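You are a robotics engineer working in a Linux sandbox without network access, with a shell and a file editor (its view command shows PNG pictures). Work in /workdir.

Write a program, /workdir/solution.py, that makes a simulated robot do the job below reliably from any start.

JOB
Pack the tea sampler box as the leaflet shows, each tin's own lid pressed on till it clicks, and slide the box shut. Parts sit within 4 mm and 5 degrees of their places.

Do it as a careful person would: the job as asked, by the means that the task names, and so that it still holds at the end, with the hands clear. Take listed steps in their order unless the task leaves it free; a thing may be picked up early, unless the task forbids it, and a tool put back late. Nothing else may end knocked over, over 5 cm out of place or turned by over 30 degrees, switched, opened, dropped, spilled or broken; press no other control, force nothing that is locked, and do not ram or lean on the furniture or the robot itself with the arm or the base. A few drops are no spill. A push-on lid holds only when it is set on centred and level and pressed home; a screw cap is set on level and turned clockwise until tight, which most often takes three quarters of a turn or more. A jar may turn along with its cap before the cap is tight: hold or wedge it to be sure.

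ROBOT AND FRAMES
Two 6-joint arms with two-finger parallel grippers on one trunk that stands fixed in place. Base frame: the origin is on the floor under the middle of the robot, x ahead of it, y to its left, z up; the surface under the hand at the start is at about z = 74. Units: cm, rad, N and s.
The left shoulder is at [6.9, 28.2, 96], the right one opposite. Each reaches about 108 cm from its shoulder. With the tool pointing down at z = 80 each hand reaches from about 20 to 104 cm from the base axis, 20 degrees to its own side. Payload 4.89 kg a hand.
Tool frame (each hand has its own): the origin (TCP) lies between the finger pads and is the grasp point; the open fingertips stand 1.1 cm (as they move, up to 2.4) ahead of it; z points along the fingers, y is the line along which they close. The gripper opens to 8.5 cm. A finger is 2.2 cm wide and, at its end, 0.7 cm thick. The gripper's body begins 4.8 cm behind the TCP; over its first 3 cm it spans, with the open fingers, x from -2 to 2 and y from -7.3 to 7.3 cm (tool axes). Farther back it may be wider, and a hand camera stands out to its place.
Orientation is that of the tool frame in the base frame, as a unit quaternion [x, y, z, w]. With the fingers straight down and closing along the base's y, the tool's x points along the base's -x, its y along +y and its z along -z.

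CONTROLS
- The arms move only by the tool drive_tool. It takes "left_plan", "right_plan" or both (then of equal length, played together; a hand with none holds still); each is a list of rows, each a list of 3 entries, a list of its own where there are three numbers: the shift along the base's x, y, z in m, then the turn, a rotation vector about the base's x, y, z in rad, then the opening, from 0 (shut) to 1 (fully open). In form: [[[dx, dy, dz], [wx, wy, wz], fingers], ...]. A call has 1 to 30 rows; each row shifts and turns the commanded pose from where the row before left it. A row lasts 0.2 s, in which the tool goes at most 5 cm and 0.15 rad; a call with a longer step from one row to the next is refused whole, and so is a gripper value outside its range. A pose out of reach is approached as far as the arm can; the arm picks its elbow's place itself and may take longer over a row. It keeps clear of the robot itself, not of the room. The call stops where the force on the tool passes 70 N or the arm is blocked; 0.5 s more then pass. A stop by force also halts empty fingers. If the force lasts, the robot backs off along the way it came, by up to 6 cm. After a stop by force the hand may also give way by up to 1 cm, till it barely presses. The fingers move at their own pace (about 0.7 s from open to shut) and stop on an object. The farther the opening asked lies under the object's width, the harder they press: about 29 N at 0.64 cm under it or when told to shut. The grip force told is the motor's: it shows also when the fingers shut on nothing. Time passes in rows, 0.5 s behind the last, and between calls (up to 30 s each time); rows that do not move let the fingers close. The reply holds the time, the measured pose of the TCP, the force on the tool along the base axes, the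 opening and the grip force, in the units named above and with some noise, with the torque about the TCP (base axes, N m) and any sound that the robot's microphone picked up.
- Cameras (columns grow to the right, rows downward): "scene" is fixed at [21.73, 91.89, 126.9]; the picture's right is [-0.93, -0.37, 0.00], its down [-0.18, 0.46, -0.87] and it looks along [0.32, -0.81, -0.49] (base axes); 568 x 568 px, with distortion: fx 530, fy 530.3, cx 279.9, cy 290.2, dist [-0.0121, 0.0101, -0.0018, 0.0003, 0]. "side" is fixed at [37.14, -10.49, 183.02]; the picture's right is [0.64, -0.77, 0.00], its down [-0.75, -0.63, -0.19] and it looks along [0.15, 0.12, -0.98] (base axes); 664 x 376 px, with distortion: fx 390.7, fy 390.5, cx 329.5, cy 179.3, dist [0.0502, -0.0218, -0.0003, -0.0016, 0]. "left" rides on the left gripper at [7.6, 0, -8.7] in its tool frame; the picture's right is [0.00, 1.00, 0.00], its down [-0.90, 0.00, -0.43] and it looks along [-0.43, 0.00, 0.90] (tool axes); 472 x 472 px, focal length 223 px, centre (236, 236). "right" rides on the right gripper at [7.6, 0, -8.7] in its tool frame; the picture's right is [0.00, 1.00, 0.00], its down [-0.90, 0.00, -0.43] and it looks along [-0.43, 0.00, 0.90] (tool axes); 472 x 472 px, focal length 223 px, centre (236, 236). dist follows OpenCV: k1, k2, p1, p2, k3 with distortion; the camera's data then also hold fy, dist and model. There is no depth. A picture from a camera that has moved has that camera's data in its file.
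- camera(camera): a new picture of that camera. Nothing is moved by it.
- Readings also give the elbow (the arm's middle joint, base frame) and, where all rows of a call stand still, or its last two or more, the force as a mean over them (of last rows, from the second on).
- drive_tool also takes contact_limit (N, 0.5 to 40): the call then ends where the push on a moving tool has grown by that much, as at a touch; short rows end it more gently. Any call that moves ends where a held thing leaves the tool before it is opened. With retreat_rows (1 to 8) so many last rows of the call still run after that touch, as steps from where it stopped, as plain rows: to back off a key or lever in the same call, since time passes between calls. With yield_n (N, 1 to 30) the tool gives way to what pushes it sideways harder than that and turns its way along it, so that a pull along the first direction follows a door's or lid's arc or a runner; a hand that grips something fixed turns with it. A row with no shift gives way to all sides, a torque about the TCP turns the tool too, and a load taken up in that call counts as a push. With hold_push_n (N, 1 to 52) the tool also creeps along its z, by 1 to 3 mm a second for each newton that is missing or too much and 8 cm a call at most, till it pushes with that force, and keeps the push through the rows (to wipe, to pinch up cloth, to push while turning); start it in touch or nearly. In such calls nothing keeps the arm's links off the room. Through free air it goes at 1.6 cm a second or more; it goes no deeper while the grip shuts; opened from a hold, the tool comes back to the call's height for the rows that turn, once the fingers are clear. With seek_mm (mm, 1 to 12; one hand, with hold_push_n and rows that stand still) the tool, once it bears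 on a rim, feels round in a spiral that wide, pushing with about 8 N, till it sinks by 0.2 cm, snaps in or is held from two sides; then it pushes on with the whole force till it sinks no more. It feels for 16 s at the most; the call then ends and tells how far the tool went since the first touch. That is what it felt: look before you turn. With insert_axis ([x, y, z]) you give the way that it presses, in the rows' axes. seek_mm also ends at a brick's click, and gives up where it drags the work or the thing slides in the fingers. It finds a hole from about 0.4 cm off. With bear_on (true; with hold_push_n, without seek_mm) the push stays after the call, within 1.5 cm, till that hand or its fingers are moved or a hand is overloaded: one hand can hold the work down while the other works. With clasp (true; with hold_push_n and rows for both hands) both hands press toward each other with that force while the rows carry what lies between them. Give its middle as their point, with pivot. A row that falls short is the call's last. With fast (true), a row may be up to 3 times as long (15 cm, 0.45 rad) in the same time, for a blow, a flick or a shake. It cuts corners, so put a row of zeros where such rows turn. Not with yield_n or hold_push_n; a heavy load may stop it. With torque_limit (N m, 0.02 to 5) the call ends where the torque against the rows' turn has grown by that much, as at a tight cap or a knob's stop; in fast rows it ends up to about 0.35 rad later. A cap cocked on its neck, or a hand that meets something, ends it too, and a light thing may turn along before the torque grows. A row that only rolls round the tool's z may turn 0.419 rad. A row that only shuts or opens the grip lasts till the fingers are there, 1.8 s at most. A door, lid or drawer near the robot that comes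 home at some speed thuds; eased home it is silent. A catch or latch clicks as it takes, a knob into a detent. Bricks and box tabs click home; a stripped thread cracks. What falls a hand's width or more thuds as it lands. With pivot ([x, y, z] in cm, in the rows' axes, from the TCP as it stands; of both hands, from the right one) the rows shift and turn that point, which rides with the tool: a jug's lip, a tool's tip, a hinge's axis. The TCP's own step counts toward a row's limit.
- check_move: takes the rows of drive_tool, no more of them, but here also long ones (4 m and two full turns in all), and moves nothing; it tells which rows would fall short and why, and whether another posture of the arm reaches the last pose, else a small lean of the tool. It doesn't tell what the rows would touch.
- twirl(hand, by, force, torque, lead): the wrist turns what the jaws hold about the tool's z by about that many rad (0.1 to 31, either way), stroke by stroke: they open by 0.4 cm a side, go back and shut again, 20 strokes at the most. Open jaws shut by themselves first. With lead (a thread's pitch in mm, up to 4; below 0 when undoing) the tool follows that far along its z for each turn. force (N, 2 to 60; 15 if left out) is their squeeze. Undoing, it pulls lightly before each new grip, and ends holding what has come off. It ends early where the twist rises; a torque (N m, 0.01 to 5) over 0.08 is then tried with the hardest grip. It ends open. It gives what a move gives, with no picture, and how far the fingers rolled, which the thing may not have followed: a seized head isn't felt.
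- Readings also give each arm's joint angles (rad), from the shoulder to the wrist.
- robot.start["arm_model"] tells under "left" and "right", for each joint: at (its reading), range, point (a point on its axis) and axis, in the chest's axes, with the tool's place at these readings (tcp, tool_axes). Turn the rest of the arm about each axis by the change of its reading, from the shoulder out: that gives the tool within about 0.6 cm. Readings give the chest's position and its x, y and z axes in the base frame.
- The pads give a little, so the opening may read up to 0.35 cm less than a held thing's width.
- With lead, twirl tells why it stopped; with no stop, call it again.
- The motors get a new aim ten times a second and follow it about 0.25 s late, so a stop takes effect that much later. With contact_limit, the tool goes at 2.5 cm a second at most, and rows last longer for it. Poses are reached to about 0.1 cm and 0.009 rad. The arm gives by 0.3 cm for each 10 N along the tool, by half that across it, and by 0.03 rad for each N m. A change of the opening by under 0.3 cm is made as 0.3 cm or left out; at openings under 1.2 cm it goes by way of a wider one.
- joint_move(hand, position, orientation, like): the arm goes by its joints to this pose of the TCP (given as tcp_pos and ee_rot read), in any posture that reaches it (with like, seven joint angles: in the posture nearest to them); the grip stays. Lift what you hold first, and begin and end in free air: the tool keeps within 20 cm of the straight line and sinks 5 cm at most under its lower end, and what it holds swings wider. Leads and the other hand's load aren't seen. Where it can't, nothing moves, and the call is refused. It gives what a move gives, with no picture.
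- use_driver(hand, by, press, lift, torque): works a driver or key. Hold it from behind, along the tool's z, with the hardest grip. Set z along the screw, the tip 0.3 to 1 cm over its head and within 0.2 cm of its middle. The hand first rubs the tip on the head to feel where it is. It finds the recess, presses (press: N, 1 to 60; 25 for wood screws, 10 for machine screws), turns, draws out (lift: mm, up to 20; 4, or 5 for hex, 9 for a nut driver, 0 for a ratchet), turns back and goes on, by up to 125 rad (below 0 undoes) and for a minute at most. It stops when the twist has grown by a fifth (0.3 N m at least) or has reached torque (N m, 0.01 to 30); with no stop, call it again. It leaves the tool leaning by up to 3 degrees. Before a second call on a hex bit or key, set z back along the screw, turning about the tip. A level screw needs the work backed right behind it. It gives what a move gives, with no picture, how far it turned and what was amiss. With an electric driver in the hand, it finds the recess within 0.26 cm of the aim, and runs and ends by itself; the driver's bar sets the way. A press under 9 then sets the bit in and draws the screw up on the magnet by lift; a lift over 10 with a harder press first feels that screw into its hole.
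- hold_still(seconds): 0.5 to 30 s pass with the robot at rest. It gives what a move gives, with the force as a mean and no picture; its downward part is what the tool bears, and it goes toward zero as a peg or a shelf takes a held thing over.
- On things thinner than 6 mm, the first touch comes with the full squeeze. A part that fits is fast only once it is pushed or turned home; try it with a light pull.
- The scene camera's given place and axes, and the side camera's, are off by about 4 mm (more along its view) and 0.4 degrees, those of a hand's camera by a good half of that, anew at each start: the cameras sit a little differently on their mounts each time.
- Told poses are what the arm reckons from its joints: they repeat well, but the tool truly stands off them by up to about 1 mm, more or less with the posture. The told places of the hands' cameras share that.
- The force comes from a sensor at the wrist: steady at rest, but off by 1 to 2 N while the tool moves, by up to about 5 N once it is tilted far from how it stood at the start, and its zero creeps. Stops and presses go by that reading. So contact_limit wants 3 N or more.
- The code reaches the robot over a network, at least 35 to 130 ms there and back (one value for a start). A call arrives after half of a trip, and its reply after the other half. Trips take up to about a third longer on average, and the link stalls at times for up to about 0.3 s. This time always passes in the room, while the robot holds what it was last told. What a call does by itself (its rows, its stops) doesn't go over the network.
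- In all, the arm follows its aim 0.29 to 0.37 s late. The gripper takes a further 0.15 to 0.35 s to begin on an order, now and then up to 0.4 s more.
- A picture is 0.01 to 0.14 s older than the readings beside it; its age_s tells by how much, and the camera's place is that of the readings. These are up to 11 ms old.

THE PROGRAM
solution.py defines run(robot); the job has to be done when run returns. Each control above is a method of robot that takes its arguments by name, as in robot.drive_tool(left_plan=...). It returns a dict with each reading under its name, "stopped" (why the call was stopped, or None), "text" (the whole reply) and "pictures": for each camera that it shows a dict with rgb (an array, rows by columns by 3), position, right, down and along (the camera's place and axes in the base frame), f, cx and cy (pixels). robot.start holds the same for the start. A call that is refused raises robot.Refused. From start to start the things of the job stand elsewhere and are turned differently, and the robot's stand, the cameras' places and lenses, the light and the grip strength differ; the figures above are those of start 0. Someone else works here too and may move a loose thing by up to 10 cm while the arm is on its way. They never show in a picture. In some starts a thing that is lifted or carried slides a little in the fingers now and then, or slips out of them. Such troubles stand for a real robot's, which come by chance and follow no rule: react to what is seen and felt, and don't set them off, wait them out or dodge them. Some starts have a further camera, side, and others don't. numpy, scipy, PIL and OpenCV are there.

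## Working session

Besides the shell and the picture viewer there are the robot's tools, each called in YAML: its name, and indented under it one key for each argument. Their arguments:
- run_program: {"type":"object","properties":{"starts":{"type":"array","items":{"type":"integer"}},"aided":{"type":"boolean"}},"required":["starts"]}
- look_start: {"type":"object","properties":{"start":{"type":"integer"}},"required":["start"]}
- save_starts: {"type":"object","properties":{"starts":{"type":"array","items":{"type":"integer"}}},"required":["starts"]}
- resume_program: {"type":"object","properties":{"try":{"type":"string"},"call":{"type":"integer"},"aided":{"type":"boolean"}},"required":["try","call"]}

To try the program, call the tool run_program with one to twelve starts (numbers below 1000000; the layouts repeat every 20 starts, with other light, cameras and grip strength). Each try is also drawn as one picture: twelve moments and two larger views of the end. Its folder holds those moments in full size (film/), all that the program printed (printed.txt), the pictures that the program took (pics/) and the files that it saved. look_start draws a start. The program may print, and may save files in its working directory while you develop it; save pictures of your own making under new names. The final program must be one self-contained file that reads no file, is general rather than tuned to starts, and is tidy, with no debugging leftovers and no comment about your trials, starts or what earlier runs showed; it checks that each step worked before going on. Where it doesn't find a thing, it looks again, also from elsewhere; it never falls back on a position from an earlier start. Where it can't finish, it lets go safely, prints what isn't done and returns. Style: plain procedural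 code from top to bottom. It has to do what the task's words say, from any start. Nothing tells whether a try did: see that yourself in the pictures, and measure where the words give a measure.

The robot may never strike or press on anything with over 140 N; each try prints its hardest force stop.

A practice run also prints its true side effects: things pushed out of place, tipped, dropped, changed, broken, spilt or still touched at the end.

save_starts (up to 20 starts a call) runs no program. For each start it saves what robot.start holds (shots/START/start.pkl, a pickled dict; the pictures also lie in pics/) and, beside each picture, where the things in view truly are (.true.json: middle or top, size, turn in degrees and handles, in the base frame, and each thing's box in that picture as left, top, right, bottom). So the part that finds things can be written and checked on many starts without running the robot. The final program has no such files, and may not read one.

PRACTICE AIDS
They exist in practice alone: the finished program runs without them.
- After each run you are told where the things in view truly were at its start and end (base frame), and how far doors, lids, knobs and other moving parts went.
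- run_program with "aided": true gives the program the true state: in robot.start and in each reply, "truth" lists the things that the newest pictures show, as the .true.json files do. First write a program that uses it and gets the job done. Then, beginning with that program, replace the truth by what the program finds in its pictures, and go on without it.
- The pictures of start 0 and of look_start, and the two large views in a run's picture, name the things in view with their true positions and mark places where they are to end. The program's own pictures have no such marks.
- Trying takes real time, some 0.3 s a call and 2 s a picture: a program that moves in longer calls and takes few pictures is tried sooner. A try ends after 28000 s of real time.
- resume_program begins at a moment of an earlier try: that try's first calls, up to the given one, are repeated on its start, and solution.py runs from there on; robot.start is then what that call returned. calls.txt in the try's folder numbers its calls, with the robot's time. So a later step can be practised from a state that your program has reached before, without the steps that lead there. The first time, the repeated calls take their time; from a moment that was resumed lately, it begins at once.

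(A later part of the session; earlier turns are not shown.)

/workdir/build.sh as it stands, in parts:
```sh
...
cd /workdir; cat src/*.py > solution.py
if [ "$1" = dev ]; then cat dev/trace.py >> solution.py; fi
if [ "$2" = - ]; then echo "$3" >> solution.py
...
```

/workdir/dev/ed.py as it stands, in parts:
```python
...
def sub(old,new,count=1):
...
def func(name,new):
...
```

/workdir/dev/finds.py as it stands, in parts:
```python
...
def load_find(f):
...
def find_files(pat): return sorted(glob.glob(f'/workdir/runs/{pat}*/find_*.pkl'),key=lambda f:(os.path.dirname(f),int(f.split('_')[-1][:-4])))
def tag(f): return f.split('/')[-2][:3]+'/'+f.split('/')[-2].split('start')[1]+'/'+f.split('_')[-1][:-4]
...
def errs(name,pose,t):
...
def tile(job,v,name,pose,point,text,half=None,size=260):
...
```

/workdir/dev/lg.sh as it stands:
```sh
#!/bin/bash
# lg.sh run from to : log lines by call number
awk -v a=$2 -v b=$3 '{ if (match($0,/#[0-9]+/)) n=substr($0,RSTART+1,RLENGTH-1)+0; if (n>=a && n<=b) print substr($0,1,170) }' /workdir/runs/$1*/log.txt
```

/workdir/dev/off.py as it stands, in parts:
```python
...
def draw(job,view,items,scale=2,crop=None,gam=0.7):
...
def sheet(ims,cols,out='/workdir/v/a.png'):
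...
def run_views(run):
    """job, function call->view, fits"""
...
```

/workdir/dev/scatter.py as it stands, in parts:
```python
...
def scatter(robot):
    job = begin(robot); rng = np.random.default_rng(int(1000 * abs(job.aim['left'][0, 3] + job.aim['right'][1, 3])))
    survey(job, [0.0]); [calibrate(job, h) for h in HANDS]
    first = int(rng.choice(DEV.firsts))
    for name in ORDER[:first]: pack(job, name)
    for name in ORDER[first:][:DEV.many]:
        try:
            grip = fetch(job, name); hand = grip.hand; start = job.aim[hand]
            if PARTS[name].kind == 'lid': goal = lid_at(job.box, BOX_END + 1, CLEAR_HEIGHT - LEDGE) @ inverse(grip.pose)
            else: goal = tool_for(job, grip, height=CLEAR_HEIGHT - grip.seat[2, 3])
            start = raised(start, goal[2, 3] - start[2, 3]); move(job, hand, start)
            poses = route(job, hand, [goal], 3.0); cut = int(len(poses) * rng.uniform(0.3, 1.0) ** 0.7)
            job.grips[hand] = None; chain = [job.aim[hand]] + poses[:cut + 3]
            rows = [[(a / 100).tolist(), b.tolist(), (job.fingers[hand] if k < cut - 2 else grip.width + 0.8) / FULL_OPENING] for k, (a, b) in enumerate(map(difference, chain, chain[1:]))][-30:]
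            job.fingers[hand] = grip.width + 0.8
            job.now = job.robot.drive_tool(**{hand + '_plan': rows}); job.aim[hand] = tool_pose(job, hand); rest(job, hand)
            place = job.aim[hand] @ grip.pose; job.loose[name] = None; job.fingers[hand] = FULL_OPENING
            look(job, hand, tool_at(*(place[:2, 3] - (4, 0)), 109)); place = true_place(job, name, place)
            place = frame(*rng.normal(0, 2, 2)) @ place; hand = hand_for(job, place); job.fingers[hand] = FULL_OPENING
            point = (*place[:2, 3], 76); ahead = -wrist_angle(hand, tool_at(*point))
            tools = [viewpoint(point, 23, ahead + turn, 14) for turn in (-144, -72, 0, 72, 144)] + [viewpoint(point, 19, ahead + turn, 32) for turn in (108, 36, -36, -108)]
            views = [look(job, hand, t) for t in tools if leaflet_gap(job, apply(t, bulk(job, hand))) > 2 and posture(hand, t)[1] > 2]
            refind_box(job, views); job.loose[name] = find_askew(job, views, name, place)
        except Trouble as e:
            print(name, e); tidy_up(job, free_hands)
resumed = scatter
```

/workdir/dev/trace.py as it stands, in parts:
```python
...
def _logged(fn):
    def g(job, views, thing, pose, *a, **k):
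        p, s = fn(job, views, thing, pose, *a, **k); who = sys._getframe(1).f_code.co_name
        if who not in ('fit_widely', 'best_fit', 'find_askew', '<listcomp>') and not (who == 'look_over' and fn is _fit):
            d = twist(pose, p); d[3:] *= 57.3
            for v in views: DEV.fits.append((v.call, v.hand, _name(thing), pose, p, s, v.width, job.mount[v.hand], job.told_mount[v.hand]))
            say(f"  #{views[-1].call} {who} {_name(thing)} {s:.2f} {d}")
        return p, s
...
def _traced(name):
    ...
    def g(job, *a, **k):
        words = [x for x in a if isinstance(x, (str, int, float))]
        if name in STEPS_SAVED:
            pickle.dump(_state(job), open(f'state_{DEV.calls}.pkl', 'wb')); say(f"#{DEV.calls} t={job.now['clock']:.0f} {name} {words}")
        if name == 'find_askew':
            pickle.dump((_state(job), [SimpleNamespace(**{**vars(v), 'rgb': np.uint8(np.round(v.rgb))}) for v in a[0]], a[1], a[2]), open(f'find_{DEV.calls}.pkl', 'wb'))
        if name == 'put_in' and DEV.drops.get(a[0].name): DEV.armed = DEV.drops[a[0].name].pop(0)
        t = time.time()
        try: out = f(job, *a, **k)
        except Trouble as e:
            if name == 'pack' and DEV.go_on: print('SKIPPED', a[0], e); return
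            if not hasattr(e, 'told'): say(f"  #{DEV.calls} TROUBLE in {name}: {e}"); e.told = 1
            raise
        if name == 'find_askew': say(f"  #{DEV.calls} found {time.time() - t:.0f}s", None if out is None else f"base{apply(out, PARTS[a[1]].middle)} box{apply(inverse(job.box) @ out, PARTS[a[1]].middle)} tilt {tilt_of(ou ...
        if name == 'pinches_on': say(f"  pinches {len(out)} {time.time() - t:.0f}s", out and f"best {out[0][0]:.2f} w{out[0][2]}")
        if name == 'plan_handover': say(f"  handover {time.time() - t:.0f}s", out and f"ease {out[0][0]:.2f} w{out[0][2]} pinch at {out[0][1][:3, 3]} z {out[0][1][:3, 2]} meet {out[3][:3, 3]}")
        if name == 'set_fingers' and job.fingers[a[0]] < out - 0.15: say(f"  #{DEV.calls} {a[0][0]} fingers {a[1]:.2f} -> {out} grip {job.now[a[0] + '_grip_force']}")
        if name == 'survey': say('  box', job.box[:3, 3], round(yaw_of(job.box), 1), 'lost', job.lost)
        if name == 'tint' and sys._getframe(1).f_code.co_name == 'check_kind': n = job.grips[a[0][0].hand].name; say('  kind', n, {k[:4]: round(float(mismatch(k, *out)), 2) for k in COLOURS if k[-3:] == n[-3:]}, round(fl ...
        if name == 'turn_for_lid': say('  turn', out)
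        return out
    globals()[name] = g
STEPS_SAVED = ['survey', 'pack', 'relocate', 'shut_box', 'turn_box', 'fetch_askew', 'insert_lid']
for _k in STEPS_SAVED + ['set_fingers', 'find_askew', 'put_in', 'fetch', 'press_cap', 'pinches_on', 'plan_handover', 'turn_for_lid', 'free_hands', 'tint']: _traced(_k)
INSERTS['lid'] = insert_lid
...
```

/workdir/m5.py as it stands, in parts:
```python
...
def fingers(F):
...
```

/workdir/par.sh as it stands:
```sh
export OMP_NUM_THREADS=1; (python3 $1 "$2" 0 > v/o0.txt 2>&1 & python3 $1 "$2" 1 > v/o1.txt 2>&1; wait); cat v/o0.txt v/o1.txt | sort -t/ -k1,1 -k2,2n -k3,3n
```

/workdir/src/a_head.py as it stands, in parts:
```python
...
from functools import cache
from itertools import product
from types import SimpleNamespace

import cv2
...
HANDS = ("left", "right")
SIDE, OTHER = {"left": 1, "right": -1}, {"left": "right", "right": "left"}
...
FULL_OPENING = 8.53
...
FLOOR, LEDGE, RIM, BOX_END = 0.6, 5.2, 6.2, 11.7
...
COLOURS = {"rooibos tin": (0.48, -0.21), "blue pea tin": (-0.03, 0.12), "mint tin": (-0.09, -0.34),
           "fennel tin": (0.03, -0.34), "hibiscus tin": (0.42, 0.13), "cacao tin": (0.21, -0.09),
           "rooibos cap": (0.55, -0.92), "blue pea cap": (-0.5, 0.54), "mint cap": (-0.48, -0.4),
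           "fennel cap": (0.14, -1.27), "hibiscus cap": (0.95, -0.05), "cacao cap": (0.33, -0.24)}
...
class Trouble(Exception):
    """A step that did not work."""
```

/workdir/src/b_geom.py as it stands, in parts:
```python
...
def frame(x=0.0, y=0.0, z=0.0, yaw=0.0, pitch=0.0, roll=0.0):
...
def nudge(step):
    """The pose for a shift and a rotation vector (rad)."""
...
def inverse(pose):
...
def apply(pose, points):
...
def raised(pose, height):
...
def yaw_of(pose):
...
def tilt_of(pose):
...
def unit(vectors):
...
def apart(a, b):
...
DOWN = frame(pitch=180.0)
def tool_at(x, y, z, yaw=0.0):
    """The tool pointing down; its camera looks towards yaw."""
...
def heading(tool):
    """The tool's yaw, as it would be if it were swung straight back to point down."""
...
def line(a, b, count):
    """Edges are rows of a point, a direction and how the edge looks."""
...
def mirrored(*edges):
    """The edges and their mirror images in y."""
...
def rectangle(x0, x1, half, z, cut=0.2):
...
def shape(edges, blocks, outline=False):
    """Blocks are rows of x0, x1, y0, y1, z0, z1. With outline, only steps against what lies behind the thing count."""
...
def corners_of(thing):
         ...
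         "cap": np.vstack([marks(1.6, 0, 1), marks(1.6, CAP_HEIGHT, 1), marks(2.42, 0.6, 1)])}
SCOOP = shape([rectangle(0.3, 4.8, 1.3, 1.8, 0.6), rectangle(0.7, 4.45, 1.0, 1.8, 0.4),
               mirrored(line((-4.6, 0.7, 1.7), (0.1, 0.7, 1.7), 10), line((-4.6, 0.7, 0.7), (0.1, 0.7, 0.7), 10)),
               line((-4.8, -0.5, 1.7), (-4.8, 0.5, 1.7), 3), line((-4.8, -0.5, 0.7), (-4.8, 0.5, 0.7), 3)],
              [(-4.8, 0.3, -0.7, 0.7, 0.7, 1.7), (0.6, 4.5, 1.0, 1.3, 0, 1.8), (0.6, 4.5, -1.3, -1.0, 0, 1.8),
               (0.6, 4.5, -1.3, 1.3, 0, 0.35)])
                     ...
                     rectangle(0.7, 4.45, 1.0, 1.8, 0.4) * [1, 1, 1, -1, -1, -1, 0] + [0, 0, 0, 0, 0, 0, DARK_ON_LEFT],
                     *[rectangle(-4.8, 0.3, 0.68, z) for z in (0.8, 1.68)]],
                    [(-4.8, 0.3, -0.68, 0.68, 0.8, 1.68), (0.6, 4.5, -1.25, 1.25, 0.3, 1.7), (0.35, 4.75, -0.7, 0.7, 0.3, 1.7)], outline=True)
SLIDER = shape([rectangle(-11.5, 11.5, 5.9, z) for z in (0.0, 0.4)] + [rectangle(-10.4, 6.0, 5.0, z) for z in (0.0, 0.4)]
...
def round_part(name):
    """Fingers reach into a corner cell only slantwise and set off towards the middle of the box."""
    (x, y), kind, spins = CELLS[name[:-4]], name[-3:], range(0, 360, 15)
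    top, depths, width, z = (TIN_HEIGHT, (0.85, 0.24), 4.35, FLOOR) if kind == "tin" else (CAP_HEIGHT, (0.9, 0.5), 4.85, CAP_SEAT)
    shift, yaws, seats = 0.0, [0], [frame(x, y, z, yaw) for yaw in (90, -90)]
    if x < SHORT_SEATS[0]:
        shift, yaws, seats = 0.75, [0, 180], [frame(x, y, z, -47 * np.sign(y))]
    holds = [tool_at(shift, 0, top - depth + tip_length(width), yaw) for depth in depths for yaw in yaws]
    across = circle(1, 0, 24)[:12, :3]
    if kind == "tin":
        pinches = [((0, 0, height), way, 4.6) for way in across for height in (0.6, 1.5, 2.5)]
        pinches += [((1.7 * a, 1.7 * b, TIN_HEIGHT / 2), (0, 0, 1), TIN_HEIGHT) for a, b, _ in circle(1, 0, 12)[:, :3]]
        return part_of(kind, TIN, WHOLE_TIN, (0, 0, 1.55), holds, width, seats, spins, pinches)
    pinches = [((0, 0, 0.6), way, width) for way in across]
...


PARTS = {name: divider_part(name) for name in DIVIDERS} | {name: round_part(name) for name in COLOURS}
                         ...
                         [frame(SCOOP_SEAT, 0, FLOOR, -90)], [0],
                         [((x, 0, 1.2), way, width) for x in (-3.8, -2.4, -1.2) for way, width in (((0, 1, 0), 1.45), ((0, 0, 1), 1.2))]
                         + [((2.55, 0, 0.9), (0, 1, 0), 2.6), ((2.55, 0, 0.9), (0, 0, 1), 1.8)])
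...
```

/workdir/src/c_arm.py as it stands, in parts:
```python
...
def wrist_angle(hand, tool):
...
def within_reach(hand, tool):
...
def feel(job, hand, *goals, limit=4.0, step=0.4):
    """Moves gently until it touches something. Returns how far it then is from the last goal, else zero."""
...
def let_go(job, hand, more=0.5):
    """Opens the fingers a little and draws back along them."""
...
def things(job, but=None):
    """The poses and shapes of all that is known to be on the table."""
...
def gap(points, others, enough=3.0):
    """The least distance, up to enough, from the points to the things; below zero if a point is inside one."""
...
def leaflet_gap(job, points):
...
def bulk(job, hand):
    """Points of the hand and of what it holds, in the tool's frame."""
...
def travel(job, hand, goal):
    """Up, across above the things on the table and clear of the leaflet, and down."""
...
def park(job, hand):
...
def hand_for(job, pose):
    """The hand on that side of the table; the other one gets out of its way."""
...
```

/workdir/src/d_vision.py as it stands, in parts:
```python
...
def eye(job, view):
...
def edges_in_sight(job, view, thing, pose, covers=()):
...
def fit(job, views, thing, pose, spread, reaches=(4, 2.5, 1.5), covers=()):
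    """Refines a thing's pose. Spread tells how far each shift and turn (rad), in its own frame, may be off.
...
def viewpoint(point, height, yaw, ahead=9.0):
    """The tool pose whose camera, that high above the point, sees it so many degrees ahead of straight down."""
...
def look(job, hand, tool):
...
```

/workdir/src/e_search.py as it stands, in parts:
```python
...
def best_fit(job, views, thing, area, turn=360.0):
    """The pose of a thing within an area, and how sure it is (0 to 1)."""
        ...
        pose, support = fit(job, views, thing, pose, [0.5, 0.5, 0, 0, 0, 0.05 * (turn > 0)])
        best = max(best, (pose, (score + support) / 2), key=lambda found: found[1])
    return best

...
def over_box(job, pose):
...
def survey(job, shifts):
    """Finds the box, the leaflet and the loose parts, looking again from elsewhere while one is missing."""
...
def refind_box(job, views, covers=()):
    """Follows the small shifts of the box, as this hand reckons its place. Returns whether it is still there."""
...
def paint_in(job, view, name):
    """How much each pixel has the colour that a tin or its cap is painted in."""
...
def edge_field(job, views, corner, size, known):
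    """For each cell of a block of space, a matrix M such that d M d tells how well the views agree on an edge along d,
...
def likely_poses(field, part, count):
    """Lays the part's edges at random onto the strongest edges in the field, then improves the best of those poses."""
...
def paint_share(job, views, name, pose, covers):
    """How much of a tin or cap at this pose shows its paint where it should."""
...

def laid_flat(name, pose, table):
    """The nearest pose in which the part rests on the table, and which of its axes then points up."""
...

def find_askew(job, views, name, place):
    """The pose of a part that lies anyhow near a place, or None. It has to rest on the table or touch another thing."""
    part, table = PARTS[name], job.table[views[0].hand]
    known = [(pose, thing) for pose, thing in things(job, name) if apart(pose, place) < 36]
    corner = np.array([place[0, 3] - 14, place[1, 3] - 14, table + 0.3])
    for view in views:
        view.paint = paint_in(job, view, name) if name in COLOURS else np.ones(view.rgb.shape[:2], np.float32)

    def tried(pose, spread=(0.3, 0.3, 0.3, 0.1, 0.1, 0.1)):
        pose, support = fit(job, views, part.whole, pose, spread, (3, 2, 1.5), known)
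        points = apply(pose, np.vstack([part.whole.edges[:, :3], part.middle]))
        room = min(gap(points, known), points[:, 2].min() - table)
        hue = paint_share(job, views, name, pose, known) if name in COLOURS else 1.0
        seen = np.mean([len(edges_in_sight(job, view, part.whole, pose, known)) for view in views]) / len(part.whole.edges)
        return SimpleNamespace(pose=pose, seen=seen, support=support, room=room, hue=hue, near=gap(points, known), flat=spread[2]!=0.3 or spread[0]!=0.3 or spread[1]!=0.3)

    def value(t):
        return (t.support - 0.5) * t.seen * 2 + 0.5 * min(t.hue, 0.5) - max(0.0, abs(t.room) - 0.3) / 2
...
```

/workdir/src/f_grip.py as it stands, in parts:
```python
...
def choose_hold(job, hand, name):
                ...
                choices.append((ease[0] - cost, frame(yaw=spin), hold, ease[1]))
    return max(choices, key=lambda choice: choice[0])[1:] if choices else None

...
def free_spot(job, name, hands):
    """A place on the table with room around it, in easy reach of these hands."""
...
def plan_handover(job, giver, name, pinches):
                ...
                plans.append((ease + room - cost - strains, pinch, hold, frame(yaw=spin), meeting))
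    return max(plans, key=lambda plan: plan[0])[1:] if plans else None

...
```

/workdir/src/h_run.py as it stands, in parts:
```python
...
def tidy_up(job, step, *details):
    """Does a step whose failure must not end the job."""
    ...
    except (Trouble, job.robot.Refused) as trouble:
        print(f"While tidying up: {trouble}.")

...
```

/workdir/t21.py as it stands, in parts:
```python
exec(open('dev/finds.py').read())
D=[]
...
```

```bash
cd /workdir; python3 - <<'E'
exec(open('dev/ed.py').read())
sub("""mirrored(line((-4.6, 0.7, 1.7), (0.1, 0.7, 1.7), 10), line((-4.6, 0.7, 0.7), (0.1, 0.7, 0.7), 10)),
               line((-4.8, -0.5, 1.7), (-4.8, 0.5, 1.7), 3), line((-4.8, -0.5, 0.7), (-4.8, 0.5, 0.7), 3)],
              [(-4.8, 0.3, -0.7, 0.7, 0.7, 1.7),""","""mirrored(line((-4.6, 0.68, 1.35), (0.1, 0.68, 1.35), 10), line((-4.6, 0.68, 0.4), (0.1, 0.68, 0.4), 10)),
               line((-4.75, -0.5, 1.35), (-4.75, 0.5, 1.35), 3), line((-4.75, -0.5, 0.4), (-4.75, 0.5, 0.4), 3)],
              [(-4.75, 0.3, -0.68, 0.68, 0.4, 1.35),""")
sub("rectangle(0.7, 4.45, 1.0, 1.8, 0.4)","rectangle(0.7, 4.55, 1.0, 1.8, 0.4)",2)
sub("""*[rectangle(-4.8, 0.3, 0.68, z) for z in (0.8, 1.68)]],
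                    [(-4.8, 0.3, -0.68, 0.68, 0.8, 1.68), (0.6, 4.5, -1.25, 1.25, 0.3, 1.7), (0.35, 4.75, -0.7, 0.7, 0.3, 1.7)], outline=True)""",
"""*[rectangle(-4.75, 0.3, 0.68, z) for z in (0.4, 1.35)]],
                    [SCOOP.blocks[0], (0.6, 4.5, -1.25, 1.25, 0.3, 1.7), (0.35, 4.75, -0.7, 0.7, 0.3, 1.7)], outline=True)""")
sub("[((x, 0, 1.2), way, width)","[((x, 0, 0.85), way, width)")
func("laid_flat",'''
def laid_flat(name, pose, level):
    """The nearest pose in which the part rests on a level surface, and which of its axes then points up."""
    part, up = PARTS[name], pose[2, :3]
    pose = pose @ frame(yaw=np.degrees(np.arctan2(up[1], up[0])) * (name in COLOURS))
    axis = np.abs(pose[2, :3]).argmax()
    upright, middle = pose[:3, axis] * np.sign(pose[2, axis]), apply(pose, part.middle)
    pose = nudge([0, 0, 0, *np.pi * unit(upright + (0, 0, 1))]) @ nudge([0, 0, 0, *np.pi * upright]) @ pose
    shift = middle - apply(pose, part.middle)
    return frame(*shift[:2], level - apply(pose, corners_of(part.seen))[:, 2].min()) @ pose, np.eye(3)[axis]


def weigh(job, views, name, pose, known, up=None):
    """Fits a part near a pose, freely or as resting with its axis up. Returns how believable the result is, and its pose.
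    It should show its edges and its paint, and neither hover nor reach into other things."""
    part, table = PARTS[name], job.table[views[0].hand]
    spread = [0.3, 0.3, 0.3, 0.1, 0.1, 0.1] if up is None else np.r_[0.3 - 0.27 * up, 0.003 + 0.1 * up]
    pose, support = fit(job, views, part.whole, pose, spread, (3, 2, 1.5), known)
    seen = np.mean([len(edges_in_sight(job, view, part.whole, pose, known)) for view in views]) / len(part.whole.edges)
    paint = paint_share(job, views, name, pose, known) if name in COLOURS else 1.0
    points = apply(pose, np.vstack([part.whole.edges[:, :3], part.middle]))
    neighbour = gap(points, known)
    room = min(neighbour, points[:, 2].min() - table)
    doubt = max(0.0, abs(room) - 0.3) / 2 + (up is None) * (0.02 + 0.06 * (neighbour > 0.4)) + (paint < 0.1)
    return 2 * (support - 0.5) * seen + min(paint, 0.5) / 2 - doubt, pose
''')
func("find_askew",'''
def find_askew(job, views, name, place):
    """How believable the best pose is for a part that lies anyhow near a place, and that pose."""
    part, table = PARTS[name], job.table[views[0].hand]
    known = [(pose, thing) for pose, thing in things(job, name) if apart(pose, place) < 36]
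    for view in views:
        view.paint = paint_in(job, view, name) if name in COLOURS else np.ones(view.rgb.shape[:2], np.float32)
    field = edge_field(job, views, np.array([place[0, 3] - 14, place[1, 3] - 14, table + 0.3]), (112, 112, 44), known)
    trials = [weigh(job, views, name, middle @ frame(*-part.middle), known) for middle in likely_poses(field, part, 20)]
    flips = [frame(*part.middle, pitch=pitch, roll=roll) @ frame(*-part.middle)
             for pitch in (0, 180) for roll in (0, 180)[:1 if name in COLOURS else 2]]
    for (_, pose), flip in product(sorted(trials, key=itemgetter(0))[-4:], flips):
        trials.append(weigh(job, views, name, pose @ flip, known))
        pose, up = laid_flat(name, trials[-1][1], table + FLOOR * over_box(job, pose))
        trials.append(weigh(job, views, name, pose, known, up))
    return max(trials, key=itemgetter(0), default=(0.0, None))
''')
sub("from itertools import product\n","from itertools import product\nfrom operator import itemgetter\n")
sub("key=lambda found: found[1])","key=itemgetter(1))")
sub("key=lambda choice: choice[0])","key=itemgetter(0))")
sub("key=lambda plan: plan[0])","key=itemgetter(0))")
E
cat > t18.py <<'E'
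exec(open('dev/finds.py').read())
F=find_files(sys.argv[1]); k=int(sys.argv[2]); sels=eval(os.environ.get('SEL','[range(9)]'))
for f in F[k::2]:
    job,views,name,place,t=load_find(f); row=[]
    for sel in sels:
        v,pose=find_askew(job,[views[i] for i in sel if i<len(views)],name,place); row.append(f"{v:.2f} {errs(name,pose,t) or round(tilt_of(pose))}".ljust(20))
    print(tag(f),name[:14].ljust(14),*row,flush=True)
    pickle.dump(pose,open(f.replace('find_','pose_'),'wb'))
E
SEL='[range(5),[0,2,4,5,6,7,8]]' bash par.sh t18.py 014 | cut -c5-
```

```text
42/92 long divider   0.61 (0.2, 2)        0.57 (0.16, 1)      
42/132 first short di 0.69 (0.19, 0)       0.64 (0.17, -1)     
42/174 second short d 0.56 (0.23, 3)       0.56 (0.2, 0)       
42/213 third short di 0.71 (12.24, 2)      0.58 (0.07, 0)      
42/252 rooibos tin    0.53 (0.06, 0)       0.56 (0.06, 0)      
42/290 blue pea tin   0.52 (0.09, 0)       0.57 (0.12, 0)      
42/330 mint tin       0.40 (0.02, 0)       0.37 (0.09, 0)      
42/369 fennel tin     0.46 (0.09, 0)       0.42 (0.13, 0)      
42/409 hibiscus tin   0.48 (0.09, 0)       0.56 (0.13, 0)      
42/449 cacao tin      0.50 (12.03, 1)      0.44 (0.12, 1)      
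42/488 rooibos cap    0.54 (0.1, -180)     0.59 (0.08, 0)      
42/527 blue pea cap   0.61 0               0.57 0              
42/565 mint cap       0.62 (0.1, 2)        0.57 (0.09, 1)      
42/605 fennel cap     0.57 21              0.52 20             
42/644 hibiscus cap   0.22 (1.37, 73)      0.17 (1.74, 4)      
42/683 cacao cap      0.30 173             0.27 149            
42/722 scoop          0.50 (0.2, 2)        0.47 (0.19, 2)      
42/761 sliding lid    0.52 (0.13, 0)       0.45 (0.14, 0)      
45/92 long divider   0.80 (0.07, 0)       0.74 (0.07, 1)      
45/133 first short di 0.72 (0.16, -6)      0.61 (0.17, -6)     
45/173 second short d 0.81 (0.11, 0)       0.73 (0.1, 0)       
45/214 third short di 0.80 (0.1, 1)        0.73 (0.08, 1)      
45/253 rooibos tin    0.21 (10.73, 180)    0.52 (0.17, 0)      
45/291 blue pea tin   0.49 (0.15, 0)       0.59 (0.15, 0)      
45/331 mint tin       0.59 (0.07, 0)       0.58 (0.09, 0)      
45/369 fennel tin     0.53 (0.13, 0)       0.60 (0.13, 0)      
45/409 hibiscus tin   0.42 (0.15, 1)       0.49 (0.17, 0)      
45/447 cacao tin      0.65 (0.16, 1)       0.65 (0.15, 0)      
45/488 rooibos cap    0.61 (0.06, 0)       0.61 (0.1, 0)       
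45/528 blue pea cap   0.47 180             0.49 180            
45/566 mint cap       0.55 (0.07, 4)       0.64 (0.12, 1)      
45/604 fennel cap     0.63 141             0.58 141            
45/643 hibiscus cap   0.61 (0.08, 3)       0.57 (0.08, 2)      
45/682 cacao cap      0.44 111             0.37 111            
45/722 scoop          0.67 (0.01, 0)       0.72 (0.01, 0)      
45/762 sliding lid    0.55 (0.13, 0)       0.50 (0.12, 0)      
```

```bash
cd /workdir; python3 - <<'E'
exec(open('dev/ed.py').read())
sub("+ (paint < 0.1)\n","+ 3 * max(0.0, 0.12 - paint)\n")
func("relocate",'''
def look_around(job, place):
    """Close views of a place from all sides, steep and slanting by turns."""
    hand = hand_for(job, place)
    point, job.fingers[hand] = (*place[:2, 3], job.table[hand] + 2), FULL_OPENING
    ahead = -wrist_angle(hand, tool_at(*point))
    tools = [viewpoint(point, height, ahead + turn, slant)
             for turn, (height, slant) in zip(np.linspace(-150, 150, 8), cycle([(23, 14), (19, 32)]))]
    return [look(job, hand, tool) for tool in tools
            if leaflet_gap(job, apply(tool, bulk(job, hand))) > 2 and within_reach(hand, tool)]


def relocate(job, name):
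    """Looks over the whole table, then closely wherever the part may be."""
    last = job.loose[name]
    survey(job, [0.0])
    places = [frame(x, y) for x in (42, 60, 78) for y in range(-45, 46, 18)]
    places.sort(key=lambda place: apart(place, job.box if last is None else last))
    best = 0.0, None
    for place in [job.loose[name]] * (name not in job.lost) + [last] * (last is not None) + places:
        views = look_around(job, place)
        if len(views) >= 3:
            refind_box(job, views)
            best = max(best, find_askew(job, views, name, place), key=itemgetter(0))
        if best[0] > 0.36:
            break
    if best[0] < 0.25:
        raise Trouble(f"cannot find the {name}")
    job.loose[name] = best[1]
    job.lost.discard(name)
''')
sub("from itertools import product","from itertools import cycle, product")
sub("for height in (0.6, 1.5, 2.5)]","for height in (0.1, 0.6, 1.5, 2.5)]")
func("free_hands",'''
def carry_aside(job, hand):
    """Brings what the hand holds to just above a free place on the table."""
    grip, tool = job.grips[hand], job.aim[hand]
    park(job, OTHER[hand])
    if tilt_of(tool @ DOWN) > 30:
        tool = tool_at(*tool[:3, 3], heading(tool))
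    shift = free_spot(job, grip.name, [hand])[:2] - apply(tool @ grip.pose, PARTS[grip.name].middle)[:2]
    travel(job, hand, frame(*shift, job.table[hand] + 2.0 - apply(tool, bulk(job, hand))[:, 2].min()) @ tool)


def free_hands(job):
    """Sets down what the hands hold."""
    for hand in HANDS:
        if job.grips[hand]:
            attempt(job, carry_aside, hand)
        if job.grips[hand]:
            feel(job, hand, raised(job.aim[hand], job.table[hand] - apply(job.aim[hand], bulk(job, hand))[:, 2].min()))
            let_go(job, hand, 1.0)
''')
sub("tidy_up(job","attempt(job",0)
sub('print(f"While tidying up: {trouble}.")','print(f"Going on although {trouble}.")')
s=open('dev/trace.py').read()
s=s.replace("""None if out is None else f"base{apply(out, PARTS[a[1]].middle)} box{apply(inverse(job.box) @ out, PARTS[a[1]].middle)} tilt {tilt_of(out):.0f} yaw {yaw_of(out):.0f}")""","""None if out[1] is None else f"{out[0]:.2f} base{apply(out[1], PARTS[a[1]].middle)} box{apply(inverse(job.box) @ out[1], PARTS[a[1]].middle)} tilt {tilt_of(out[1]):.0f} yaw {yaw_of(out[1]):.0f}")""")
s=s.replace("'find_askew', '<listcomp>')","'weigh', '<listcomp>')")
open('dev/trace.py','w').write(s)
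E
./build.sh dev; cat > dev/sum.sh <<'E'
#!/bin/bash
# the eventful lines of some runs
for d in /workdir/runs/$1*; do echo "== $(basename $d)"; grep -h "TROUBLE\|found\|pinches\|handover\|turn " $d/log.txt | cut -c1-150 | head -${2:-30}; done
E
chmod +x dev/sum.sh
```

```text
(no output)
```

run_program:
  starts: [0,3,4,1]

```text
start 0: the program ran to its end; ended at 1716 s after 1052 calls; force stops 0; side effects: none; picture: runs/015_start0/film.png
truly, at the start (base frame, cm): sampler box middle [62.8, 6.7, 77.1], turned -89.0 degrees; long divider middle [57.3, -24.5, 76.4], turned -92.0 degrees; short divider middle [45.3, -23.9, 76.4], turned -92.0 degrees; short divider middle [49.3, -24.1, 76.4], turned -92.0 degrees; short divider middle [53.3, -24.2, 76.4], turned -92.0 degrees; rooibos tin middle [66.4, 31.2, 75.9], turned -167.0 degrees; mint tin middle [58.8, 24.6, 75.9], turned 95.0 degrees; hibiscus tin middle [76.0, 7.2, 75.9], turned 117.0 degrees; blue pea tin middle [73.5, 23.3, 75.9], turned -38.0 degrees; fennel tin middle [58.8, 33.3, 75.9], turned -58.0 degrees; cacao tin middle [81.4, 33.3, 75.9], turned -127.0 degrees; caddy scoop middle [69.8, -12.2, 74.9], turned 135.0 degrees; sliding lid middle [44.1, 8.8, 74.9], turned -90.0 degrees; rooibos lid middle [76.7, 43.8, 74.6], turned 2.0 degrees; mint lid middle [41.2, 31.0, 74.6], turned 12.0 degrees; hibiscus lid middle [46.0, 50.3, 74.6], turned 15.0 degrees
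truly, at the end (base frame, cm): sampler box middle [63.1, 6.6, 77.1], turned -89.0 degrees; long divider middle [63.1, 8.3, 76.4], turned -89.0 degrees; short divider middle [63.2, 0.3, 76.4], turned -179.0 degrees; short divider middle [63.1, 6.0, 76.4], turned -179.0 degrees; short divider middle [62.9, 11.9, 76.4], turned -179.0 degrees; rooibos tin middle [74.0, -0.9, 75.9], turned -106.0 degrees; mint tin middle [58.8, 24.6, 75.9], turned 95.0 degrees; hibiscus tin middle [76.0, 7.2, 75.9], turned 117.0 degrees; blue pea tin middle [73.5, 23.3, 75.9], turned -38.0 degrees; fennel tin middle [58.8, 33.3, 75.9], turned -58.0 degrees; cacao tin middle [81.4, 33.3, 75.9], turned -127.0 degrees; caddy scoop middle [69.8, -12.2, 74.9], turned 135.0 degrees; sliding lid middle [44.1, 8.8, 74.9], turned -90.0 degrees; rooibos lid middle [76.7, 43.8, 74.6], turned 2.0 degrees; mint lid middle [41.2, 31.0, 74.6], turned 12.0 degrees; hibiscus lid middle [46.0, 50.3, 74.6], turned 15.0 degrees
Trying again: the first short divider does not go in.
Trying again: what the hand holds is not the rooibos tin.
Trying again: what the hand holds is not the rooibos tin.
Trying again: what the hand holds is not the rooibos tin.
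Going on although the rooibos tin slipped out of the fingers.
Giving up: cannot find the rooibos tin.
Not packed: rooibos tin, blue pea tin, mint tin, fennel tin, hibiscus tin, cacao tin, rooibos cap, blue pea cap, mint cap, fennel cap, hibiscus cap, cacao cap, scoop, sliding lid.
calls 1052 clock 1716.4

start 3: the program ran to its end; ended at 1957 s after 1177 calls; force stops 0; side effects: none; picture: runs/015_start3/film.png
truly, at the start (base frame, cm): sampler box middle [55.8, -9.6, 77.1], turned -88.0 degrees; long divider middle [50.2, -41.7, 76.4], turned -106.0 degrees; short divider middle [38.7, -38.3, 76.4], turned -106.0 degrees; short divider middle [42.6, -39.4, 76.4], turned -106.0 degrees; short divider middle [46.4, -40.5, 76.4], turned -106.0 degrees; rooibos tin middle [41.6, 40.3, 75.9], turned 97.0 degrees; mint tin middle [54.5, 27.0, 75.9], turned -78.0 degrees; hibiscus tin middle [61.7, 13.5, 75.9], turned -80.0 degrees; blue pea tin middle [57.1, 41.0, 75.9], turned -57.0 degrees; fennel tin middle [68.3, -4.9, 75.9], turned -20.0 degrees; cacao tin middle [69.9, 6.9, 75.9], turned -33.0 degrees; caddy scoop middle [67.9, -39.4, 74.9], turned 31.0 degrees; sliding lid middle [38.4, -8.3, 74.9], turned -87.0 degrees; rooibos lid middle [46.0, 29.4, 74.6], turned -136.0 degrees; mint lid middle [36.1, 11.1, 74.6], turned 160.0 degrees; hibiscus lid middle [53.6, 7.5, 74.6], turned 33.0 degrees
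truly, at the end (base frame, cm): sampler box middle [55.9, -9.4, 77.1], turned -88.0 degrees; long divider middle [55.9, -7.8, 76.4], turned -88.0 degrees; short divider middle [56.2, -15.7, 76.4], turned 2.0 degrees; short divider middle [55.9, -10.0, 76.4], turned 2.0 degrees; short divider middle [55.7, -4.1, 76.4], turned 2.0 degrees; rooibos tin middle [58.6, -1.0, 76.5], turned -54.0 degrees; mint tin middle [58.9, -7.0, 76.5], turned -79.0 degrees; hibiscus tin middle [59.1, -12.9, 76.5], turned -79.0 degrees; blue pea tin middle [52.9, -1.3, 76.5], turned -100.0 degrees; fennel tin middle [53.0, -7.2, 76.5], turned -20.0 degrees; cacao tin middle [53.3, -13.1, 76.5], turned -26.0 degrees; caddy scoop middle [44.0, 15.0, 74.9], turned 26.0 degrees; sliding lid middle [38.4, -8.3, 74.9], turned -87.0 degrees; rooibos lid middle [58.6, -1.0, 78.2], turned -89.0 degrees; mint lid middle [58.9, -7.0, 78.2], turned 161.0 degrees; hibiscus lid middle [59.1, -12.9, 78.2], turned 126.0 degrees
Trying again: the rooibos tin slipped out of the fingers.
Trying again: what the hand holds is not the rooibos tin.
Trying again: what the hand holds is not the rooibos tin.
Trying again: what the hand holds is not the rooibos tin.
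Trying again: what the hand holds is not the rooibos tin.
Trying again: what the hand holds is not the rooibos tin.
Trying again: the scoop has to be laid down and taken again.
Trying again: the scoop has to be laid down and taken again.
Trying again: the scoop has to be laid down and taken again.
Trying again: the scoop has to be laid down and taken again.
Trying again: the scoop has to be laid down and taken again.
Trying again: the scoop has to be laid down and taken again.
Trying again: the scoop has to be laid down and taken again.
Trying again: the scoop has to be laid down and taken again.
Giving up: cannot pack the scoop.
Not packed: scoop, sliding lid.
calls 1177 clock 1957.2

start 4: the program ran to its end; ended at 1346 s after 864 calls; force stops 0; side effects: none; picture: runs/015_start4/film.png
truly, at the start (base frame, cm): sampler box middle [63.6, -4.2, 77.1], turned 84.0 degrees; long divider middle [52.4, -38.8, 76.4], turned -117.0 degrees; short divider middle [41.8, -33.2, 76.4], turned -117.0 degrees; short divider middle [45.3, -35.0, 76.4], turned -117.0 degrees; short divider middle [48.9, -36.9, 76.4], turned -117.0 degrees; rooibos tin middle [63.3, 28.2, 75.9], turned 61.0 degrees; mint tin middle [67.2, 12.7, 75.9], turned 20.0 degrees; hibiscus tin middle [75.9, -10.6, 75.9], turned 0.0 degrees; blue pea tin middle [51.5, 8.0, 75.9], turned -118.0 degrees; fennel tin middle [80.3, 32.9, 75.9], turned 105.0 degrees; cacao tin middle [55.6, 36.3, 75.9], turned 132.0 degrees; caddy scoop middle [66.8, -25.0, 74.9], turned -166.0 degrees; sliding lid middle [44.5, -11.5, 74.9], turned -102.0 degrees; rooibos lid middle [50.4, 25.7, 74.6], turned -92.0 degrees; mint lid middle [43.7, 12.3, 74.6], turned -97.0 degrees; hibiscus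 lid middle [40.7, 19.5, 74.6], turned 4.0 degrees
truly, at the end (base frame, cm): sampler box middle [63.6, -4.2, 77.1], turned 84.0 degrees; long divider middle [63.3, -6.0, 76.4], turned 84.0 degrees; short divider middle [64.2, 2.0, 76.4], turned 174.0 degrees; short divider middle [63.6, -3.8, 76.4], turned 174.0 degrees; short divider middle [62.9, -9.5, 76.4], turned 174.0 degrees; rooibos tin middle [59.8, -12.2, 76.5], turned 99.0 degrees; mint tin middle [60.6, -6.5, 76.5], turned 14.0 degrees; hibiscus tin middle [61.2, -0.6, 76.5], turned -6.0 degrees; blue pea tin middle [65.6, -12.9, 76.5], turned -166.0 degrees; fennel tin middle [66.2, -7.0, 76.5], turned 97.0 degrees; cacao tin middle [67.0, -1.3, 76.5], turned 100.0 degrees; caddy scoop middle [44.0, 12.1, 74.9], turned -167.0 degrees; sliding lid middle [44.5, -11.5, 74.9], turned -102.0 degrees; rooibos lid middle [59.8, -12.2, 78.2], turned -56.0 degrees; mint lid middle [60.6, -6.5, 78.2], turned -105.0 degrees; hibiscus lid middle [61.2, -0.6, 78.2], turned -3.0 degrees
Trying again: the cacao tin is not where it was.
Trying again: the scoop has to be laid down and taken again.
Trying again: the scoop has to be laid down and taken again.
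Trying again: the scoop has to be laid down and taken again.
Trying again: the scoop has to be laid down and taken again.
Trying again: the scoop has to be laid down and taken again.
Trying again: the scoop has to be laid down and taken again.
Trying again: the scoop has to be laid down and taken again.
Trying again: the scoop has to be laid down and taken again.
Giving up: cannot pack the scoop.
Not packed: scoop, sliding lid.
calls 864 clock 1346.5

start 1: the program ran to its end; ended at 55 s after 34 calls; force stops 0; side effects: none; picture: runs/015_start1/film.png
truly, at the start (base frame, cm): sampler box middle [73.3, -10.3, 77.1], turned -14.0 degrees; long divider middle [66.0, -30.6, 76.4], turned -75.0 degrees; short divider middle [54.4, -33.6, 76.4], turned -75.0 degrees; short divider middle [58.3, -32.6, 76.4], turned -75.0 degrees; short divider middle [62.1, -31.5, 76.4], turned -75.0 degrees; rooibos tin middle [78.6, 4.5, 75.9], turned -28.0 degrees; mint tin middle [71.1, 37.4, 75.9], turned 148.0 degrees; hibiscus tin middle [68.6, 5.1, 75.9], turned 153.0 degrees; blue pea tin middle [93.9, 21.8, 75.9], turned 131.0 degrees; fennel tin middle [61.7, 26.0, 75.9], turned -144.0 degrees; cacao tin middle [83.5, 16.7, 75.9], turned -36.0 degrees; caddy scoop middle [81.0, -29.1, 74.9], turned -94.0 degrees; sliding lid middle [50.3, -8.0, 74.9], turned -85.0 degrees; rooibos lid middle [49.9, 24.6, 74.6], turned 159.0 degrees; mint lid middle [75.9, 23.3, 74.6], turned -90.0 degrees; hibiscus lid middle [46.1, 15.1, 74.6], turned -159.0 degrees
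truly, at the end (base frame, cm): sampler box middle [73.3, -10.3, 77.1], turned -14.0 degrees; long divider middle [66.0, -30.6, 76.4], turned -75.0 degrees; short divider middle [54.4, -33.6, 76.4], turned -75.0 degrees; short divider middle [58.3, -32.6, 76.4], turned -75.0 degrees; short divider middle [62.1, -31.5, 76.4], turned -75.0 degrees; rooibos tin middle [78.6, 4.5, 75.9], turned -28.0 degrees; mint tin middle [71.1, 37.4, 75.9], turned 148.0 degrees; hibiscus tin middle [68.6, 5.1, 75.9], turned 153.0 degrees; blue pea tin middle [93.9, 21.8, 75.9], turned 131.0 degrees; fennel tin middle [61.7, 26.0, 75.9], turned -144.0 degrees; cacao tin middle [83.5, 16.7, 75.9], turned -36.0 degrees; caddy scoop middle [81.0, -29.1, 74.9], turned -94.0 degrees; sliding lid middle [50.3, -8.0, 74.9], turned -85.0 degrees; rooibos lid middle [49.9, 24.6, 74.6], turned 159.0 degrees; mint lid middle [75.9, 23.3, 74.6], turned -90.0 degrees; hibiscus lid middle [46.1, 15.1, 74.6], turned -159.0 degrees
Giving up: the left hand cannot reach its goal.
Not packed: long divider, first short divider, second short divider, third short divider, rooibos tin, blue pea tin, mint tin, fennel tin, hibiscus tin, cacao tin, rooibos cap, blue pea cap, mint cap, fennel cap, hibiscus cap, cacao cap, scoop, sliding lid.
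calls 34 clock 55.1
```

```bash
cd /workdir; dev/sum.sh 015 9; grep -h kind runs/01[5]*/log.txt | cut -c8-150 | sed "s/'//g" | awk '!s[$1 $2]++ || /rooibos tin/' | head -24; grep -c . runs/015_start0/log.txt;  grep -h "^#" runs/015_start0/log.txt | head -8
```

```text
== 015_start0
  #186 TROUBLE in put_in: the first short divider does not go in
  #240 found 11s 0.69 base[ 71.07 -27.05  75.87] box[33.84  7.35  1.86] tilt 0 yaw -179
  #318 TROUBLE in put_in: what the hand holds is not the rooibos tin
  #371 found 11s 0.09 base[61.04 -1.56 77.1 ] box[ 8.13 -2.23  3.08] tilt 156 yaw 74
  #396 found 13s 0.16 base[63.5  -0.79 81.58] box[7.42 0.26 7.57] tilt 123 yaw 41
  #423 found 14s 0.10 base[65.61  3.05 76.91] box[3.61 2.43 2.89] tilt 180 yaw 66
  #448 found 14s 0.44 base[ 53.09 -12.04  75.64] box[ 18.39 -10.41   1.63] tilt 0 yaw 125
  #458 TROUBLE in put_in: what the hand holds is not the rooibos tin
  #512 found 12s 0.36 base[ 70.88 -26.96  75.6 ] box[33.76  7.15  1.58] tilt 0 yaw 42
== 015_start1
== 015_start3
  #147 TROUBLE in put_in: the rooibos tin slipped out of the fingers
  #197 found 13s 0.49 base[41.58 40.2  75.57] box[-50.38 -12.25   1.58] tilt 0 yaw -2
  #206 TROUBLE in put_in: what the hand holds is not the rooibos tin
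  #260 found 12s 0.52 base[68.03 39.07 75.56] box[-48.18  14.16   1.57] tilt 0 yaw 27
  #268 TROUBLE in put_in: what the hand holds is not the rooibos tin
  #322 found 11s 0.52 base[68.1  38.91 75.56] box[-48.04  14.19   1.57] tilt 0 yaw 17
  #332 TROUBLE in put_in: what the hand holds is not the rooibos tin
  #388 found 12s 0.52 base[68.01 38.79 75.56] box[-47.9   14.13   1.57] tilt 0 yaw 11
  #396 TROUBLE in put_in: what the hand holds is not the rooibos tin
== 015_start4
  #221 TROUBLE in fetch: the cacao tin is not where it was
  #271 found 13s 0.50 base[64.24 31.76 75.59] box[35.86  3.17  1.61] tilt 0 yaw -63
  pinches 32 0s best 1.61 w2.6
  handover 0s None
  #432 TROUBLE in fetch_askew: the scoop has to be laid down and taken again
  #487 found 12s 0.60 base[43.95 12.1  74.87] box[14.18 21.18  0.89] tilt 0 yaw 104
  pinches 52 0s best 1.62 w2.6
  handover 0s None
  #494 TROUBLE in fetch_askew: the scoop has to be laid down and taken again
rooibos tin {rooi: 0.76, blue: 0.18, mint: 0.51, fenn: 0.49, hibi: 0.64, caca: 0.33} 0.36
rooibos tin {rooi: 0.76, blue: 0.18, mint: 0.51, fenn: 0.49, hibi: 0.64, caca: 0.33} 0.36
rooibos tin {rooi: 0.76, blue: 0.18, mint: 0.51, fenn: 0.49, hibi: 0.64, caca: 0.33} 0.36
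rooibos tin {rooi: 0.76, blue: 0.18, mint: 0.51, fenn: 0.49, hibi: 0.64, caca: 0.33} 0.36
rooibos tin {rooi: 0.76, blue: 0.18, mint: 0.51, fenn: 0.49, hibi: 0.64, caca: 0.33} 0.36
rooibos tin {rooi: 0.76, blue: 0.18, mint: 0.51, fenn: 0.49, hibi: 0.64, caca: 0.33} 0.36
rooibos tin {rooi: 0.76, blue: 0.18, mint: 0.51, fenn: 0.49, hibi: 0.64, caca: 0.33} 0.36
rooibos tin {rooi: 0.76, blue: 0.18, mint: 0.51, fenn: 0.49, hibi: 0.64, caca: 0.33} 0.36
rooibos tin {rooi: 0.13, blue: 2.54, mint: 2.36, fenn: 1.89, hibi: 1.5, caca: 1.28} 1.0
blue pea tin {rooi: 2.75, blue: 0.43, mint: 2.26, fenn: 2.28, hibi: 1.92, caca: 1.64} 1.0
mint tin {rooi: 2.31, blue: 1.68, mint: 0.17, fenn: 0.51, hibi: 2.66, caca: 1.46} 1.0
fennel tin {rooi: 1.93, blue: 2.16, mint: 0.61, fenn: 0.31, hibi: 2.65, caca: 1.46} 1.0
hibiscus tin {rooi: 1.29, blue: 1.62, mint: 2.54, fenn: 2.21, hibi: 0.24, caca: 0.98} 1.0
cacao tin {rooi: 1.32, blue: 1.13, mint: 1.55, fenn: 1.26, hibi: 1.22, caca: 0.14} 1.0
rooibos cap {rooi: 0.45, blue: 1.64, mint: 1.13, fenn: 0.95, hibi: 0.69, caca: 0.38} 1.0
mint cap {rooi: 1.3, blue: 1.08, mint: 0.05, fenn: 1.18, hibi: 1.68, caca: 0.96} 1.0
fennel cap {rooi: 0.47, blue: 1.86, mint: 0.97, fenn: 0.29, hibi: 1.4, caca: 0.88} 1.0
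hibiscus cap {rooi: 1.03, blue: 1.63, mint: 1.53, fenn: 1.58, hibi: 0.12, caca: 0.62} 1.0
cacao cap {rooi: 0.9, blue: 1.15, mint: 0.87, fenn: 1.24, hibi: 0.77, caca: 0.12} 1.0
rooibos tin {rooi: 0.16, blue: 2.55, mint: 2.5, fenn: 2.03, hibi: 1.39, caca: 1.32} 1.0
213
#0 t=0 survey []
#52 t=83 pack ['long divider']
#73 t=114 pack ['first short divider']
#190 t=267 relocate ['first short divider']
#190 t=267 survey []
#262 t=379 pack ['second short divider']
#285 t=412 pack ['third short divider']
#307 t=443 pack ['rooibos tin']
```

```bash
cd /workdir; dev/lg.sh 015_start0 73 104 | grep -v "lim 4.0"; cat > t19.py <<'E'
exec(open('dev/finds.py').read())
ims=[]
for c in (371,448,512):
    job,views,name,place,t=load_find(f'runs/015_start0/find_{c}.pkl')
    p={371:[*place[:2,3],77],448:[53.1,-12,76],512:[70.9,-27,76]}[c]
    for k in (2,3): ims.append(tile(job,views[k],name,None,np.array(p),str(c),200 if c==371 else 60,330))
job,view,F=run_views('015_start0'); c=[x[0] for x in F if x[2]=='TIN'][1]; ims.append(cv2.resize(draw(job,view(c),[],1,(66,40,406,380)),(330,330)))
c=[x[0] for x in F if x[2]=='SHORT'][1]; ims.append(cv2.resize(draw(job,view(c),[],1,(66,40,406,380)),(330,330)))
sheet(ims,4)
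E
python3 t19.py
```

```text
  #73 refind_box FILLED_BOX 0.99 [-0.    0.01  0.    0.    0.    0.01]
  #73 look_over LONG 0.93 [ 0.   -0.01  0.03  0.15  0.   -0.29]
#73 t=114 pack ['first short divider']
  #75 spot SHORT 1.00 [-0.06 -0.02  0.    0.    0.   -0.01]
  #77 r lim 5.0 box[32.47 -9.97  5.07] F[ 0.7 -0.5 -0.6] w1.88  
  #78 r fingers -0.40 -> 0.4 grip 25.4
  #79 r lim 10.0 box[32.48 -9.97  6.65] F[ 0.6 -0.2 -0.8] w0.4  
  #82 measure_grip SHORT 0.92 [-0.25 -0.    0.13  0.05  3.89 -0.  ]
  #82 refind_box FILLED_BOX 0.99 [0.   0.08 0.   0.   0.   0.02]
  #86 r lim 6.0 box[-5.27 -1.74  8.82] F[ 1.  -1.  -0.7] w0.4  
  #92 r lim 6.0 box[-5.28 -1.74  5.2 ] F[0.9 0.  0.9] w0.4 row 15 (right hand): TOUCH 
  #95 r lim 6.0 box[-5.19 -1.78  5.21] F[1.2 0.  0.7] w0.4 row 4 (right hand): TOUCH 
  #98 r lim 6.0 box[-5.38 -1.76  5.2 ] F[ 0.9 -0.9  0.5] w0.4 row 4 (right hand): TOUCH 
  #101 r lim 6.0 box[-5.32 -1.65  5.17] F[ 0.5 -0.6  0.9] w0.4 row 4 (right hand): TOUCH 
  #104 r lim 6.0 box[-5.27 -1.85  5.19] F[ 1.  -0.4  1.4] w0.4 row 4 (right hand): TOUCH 
```

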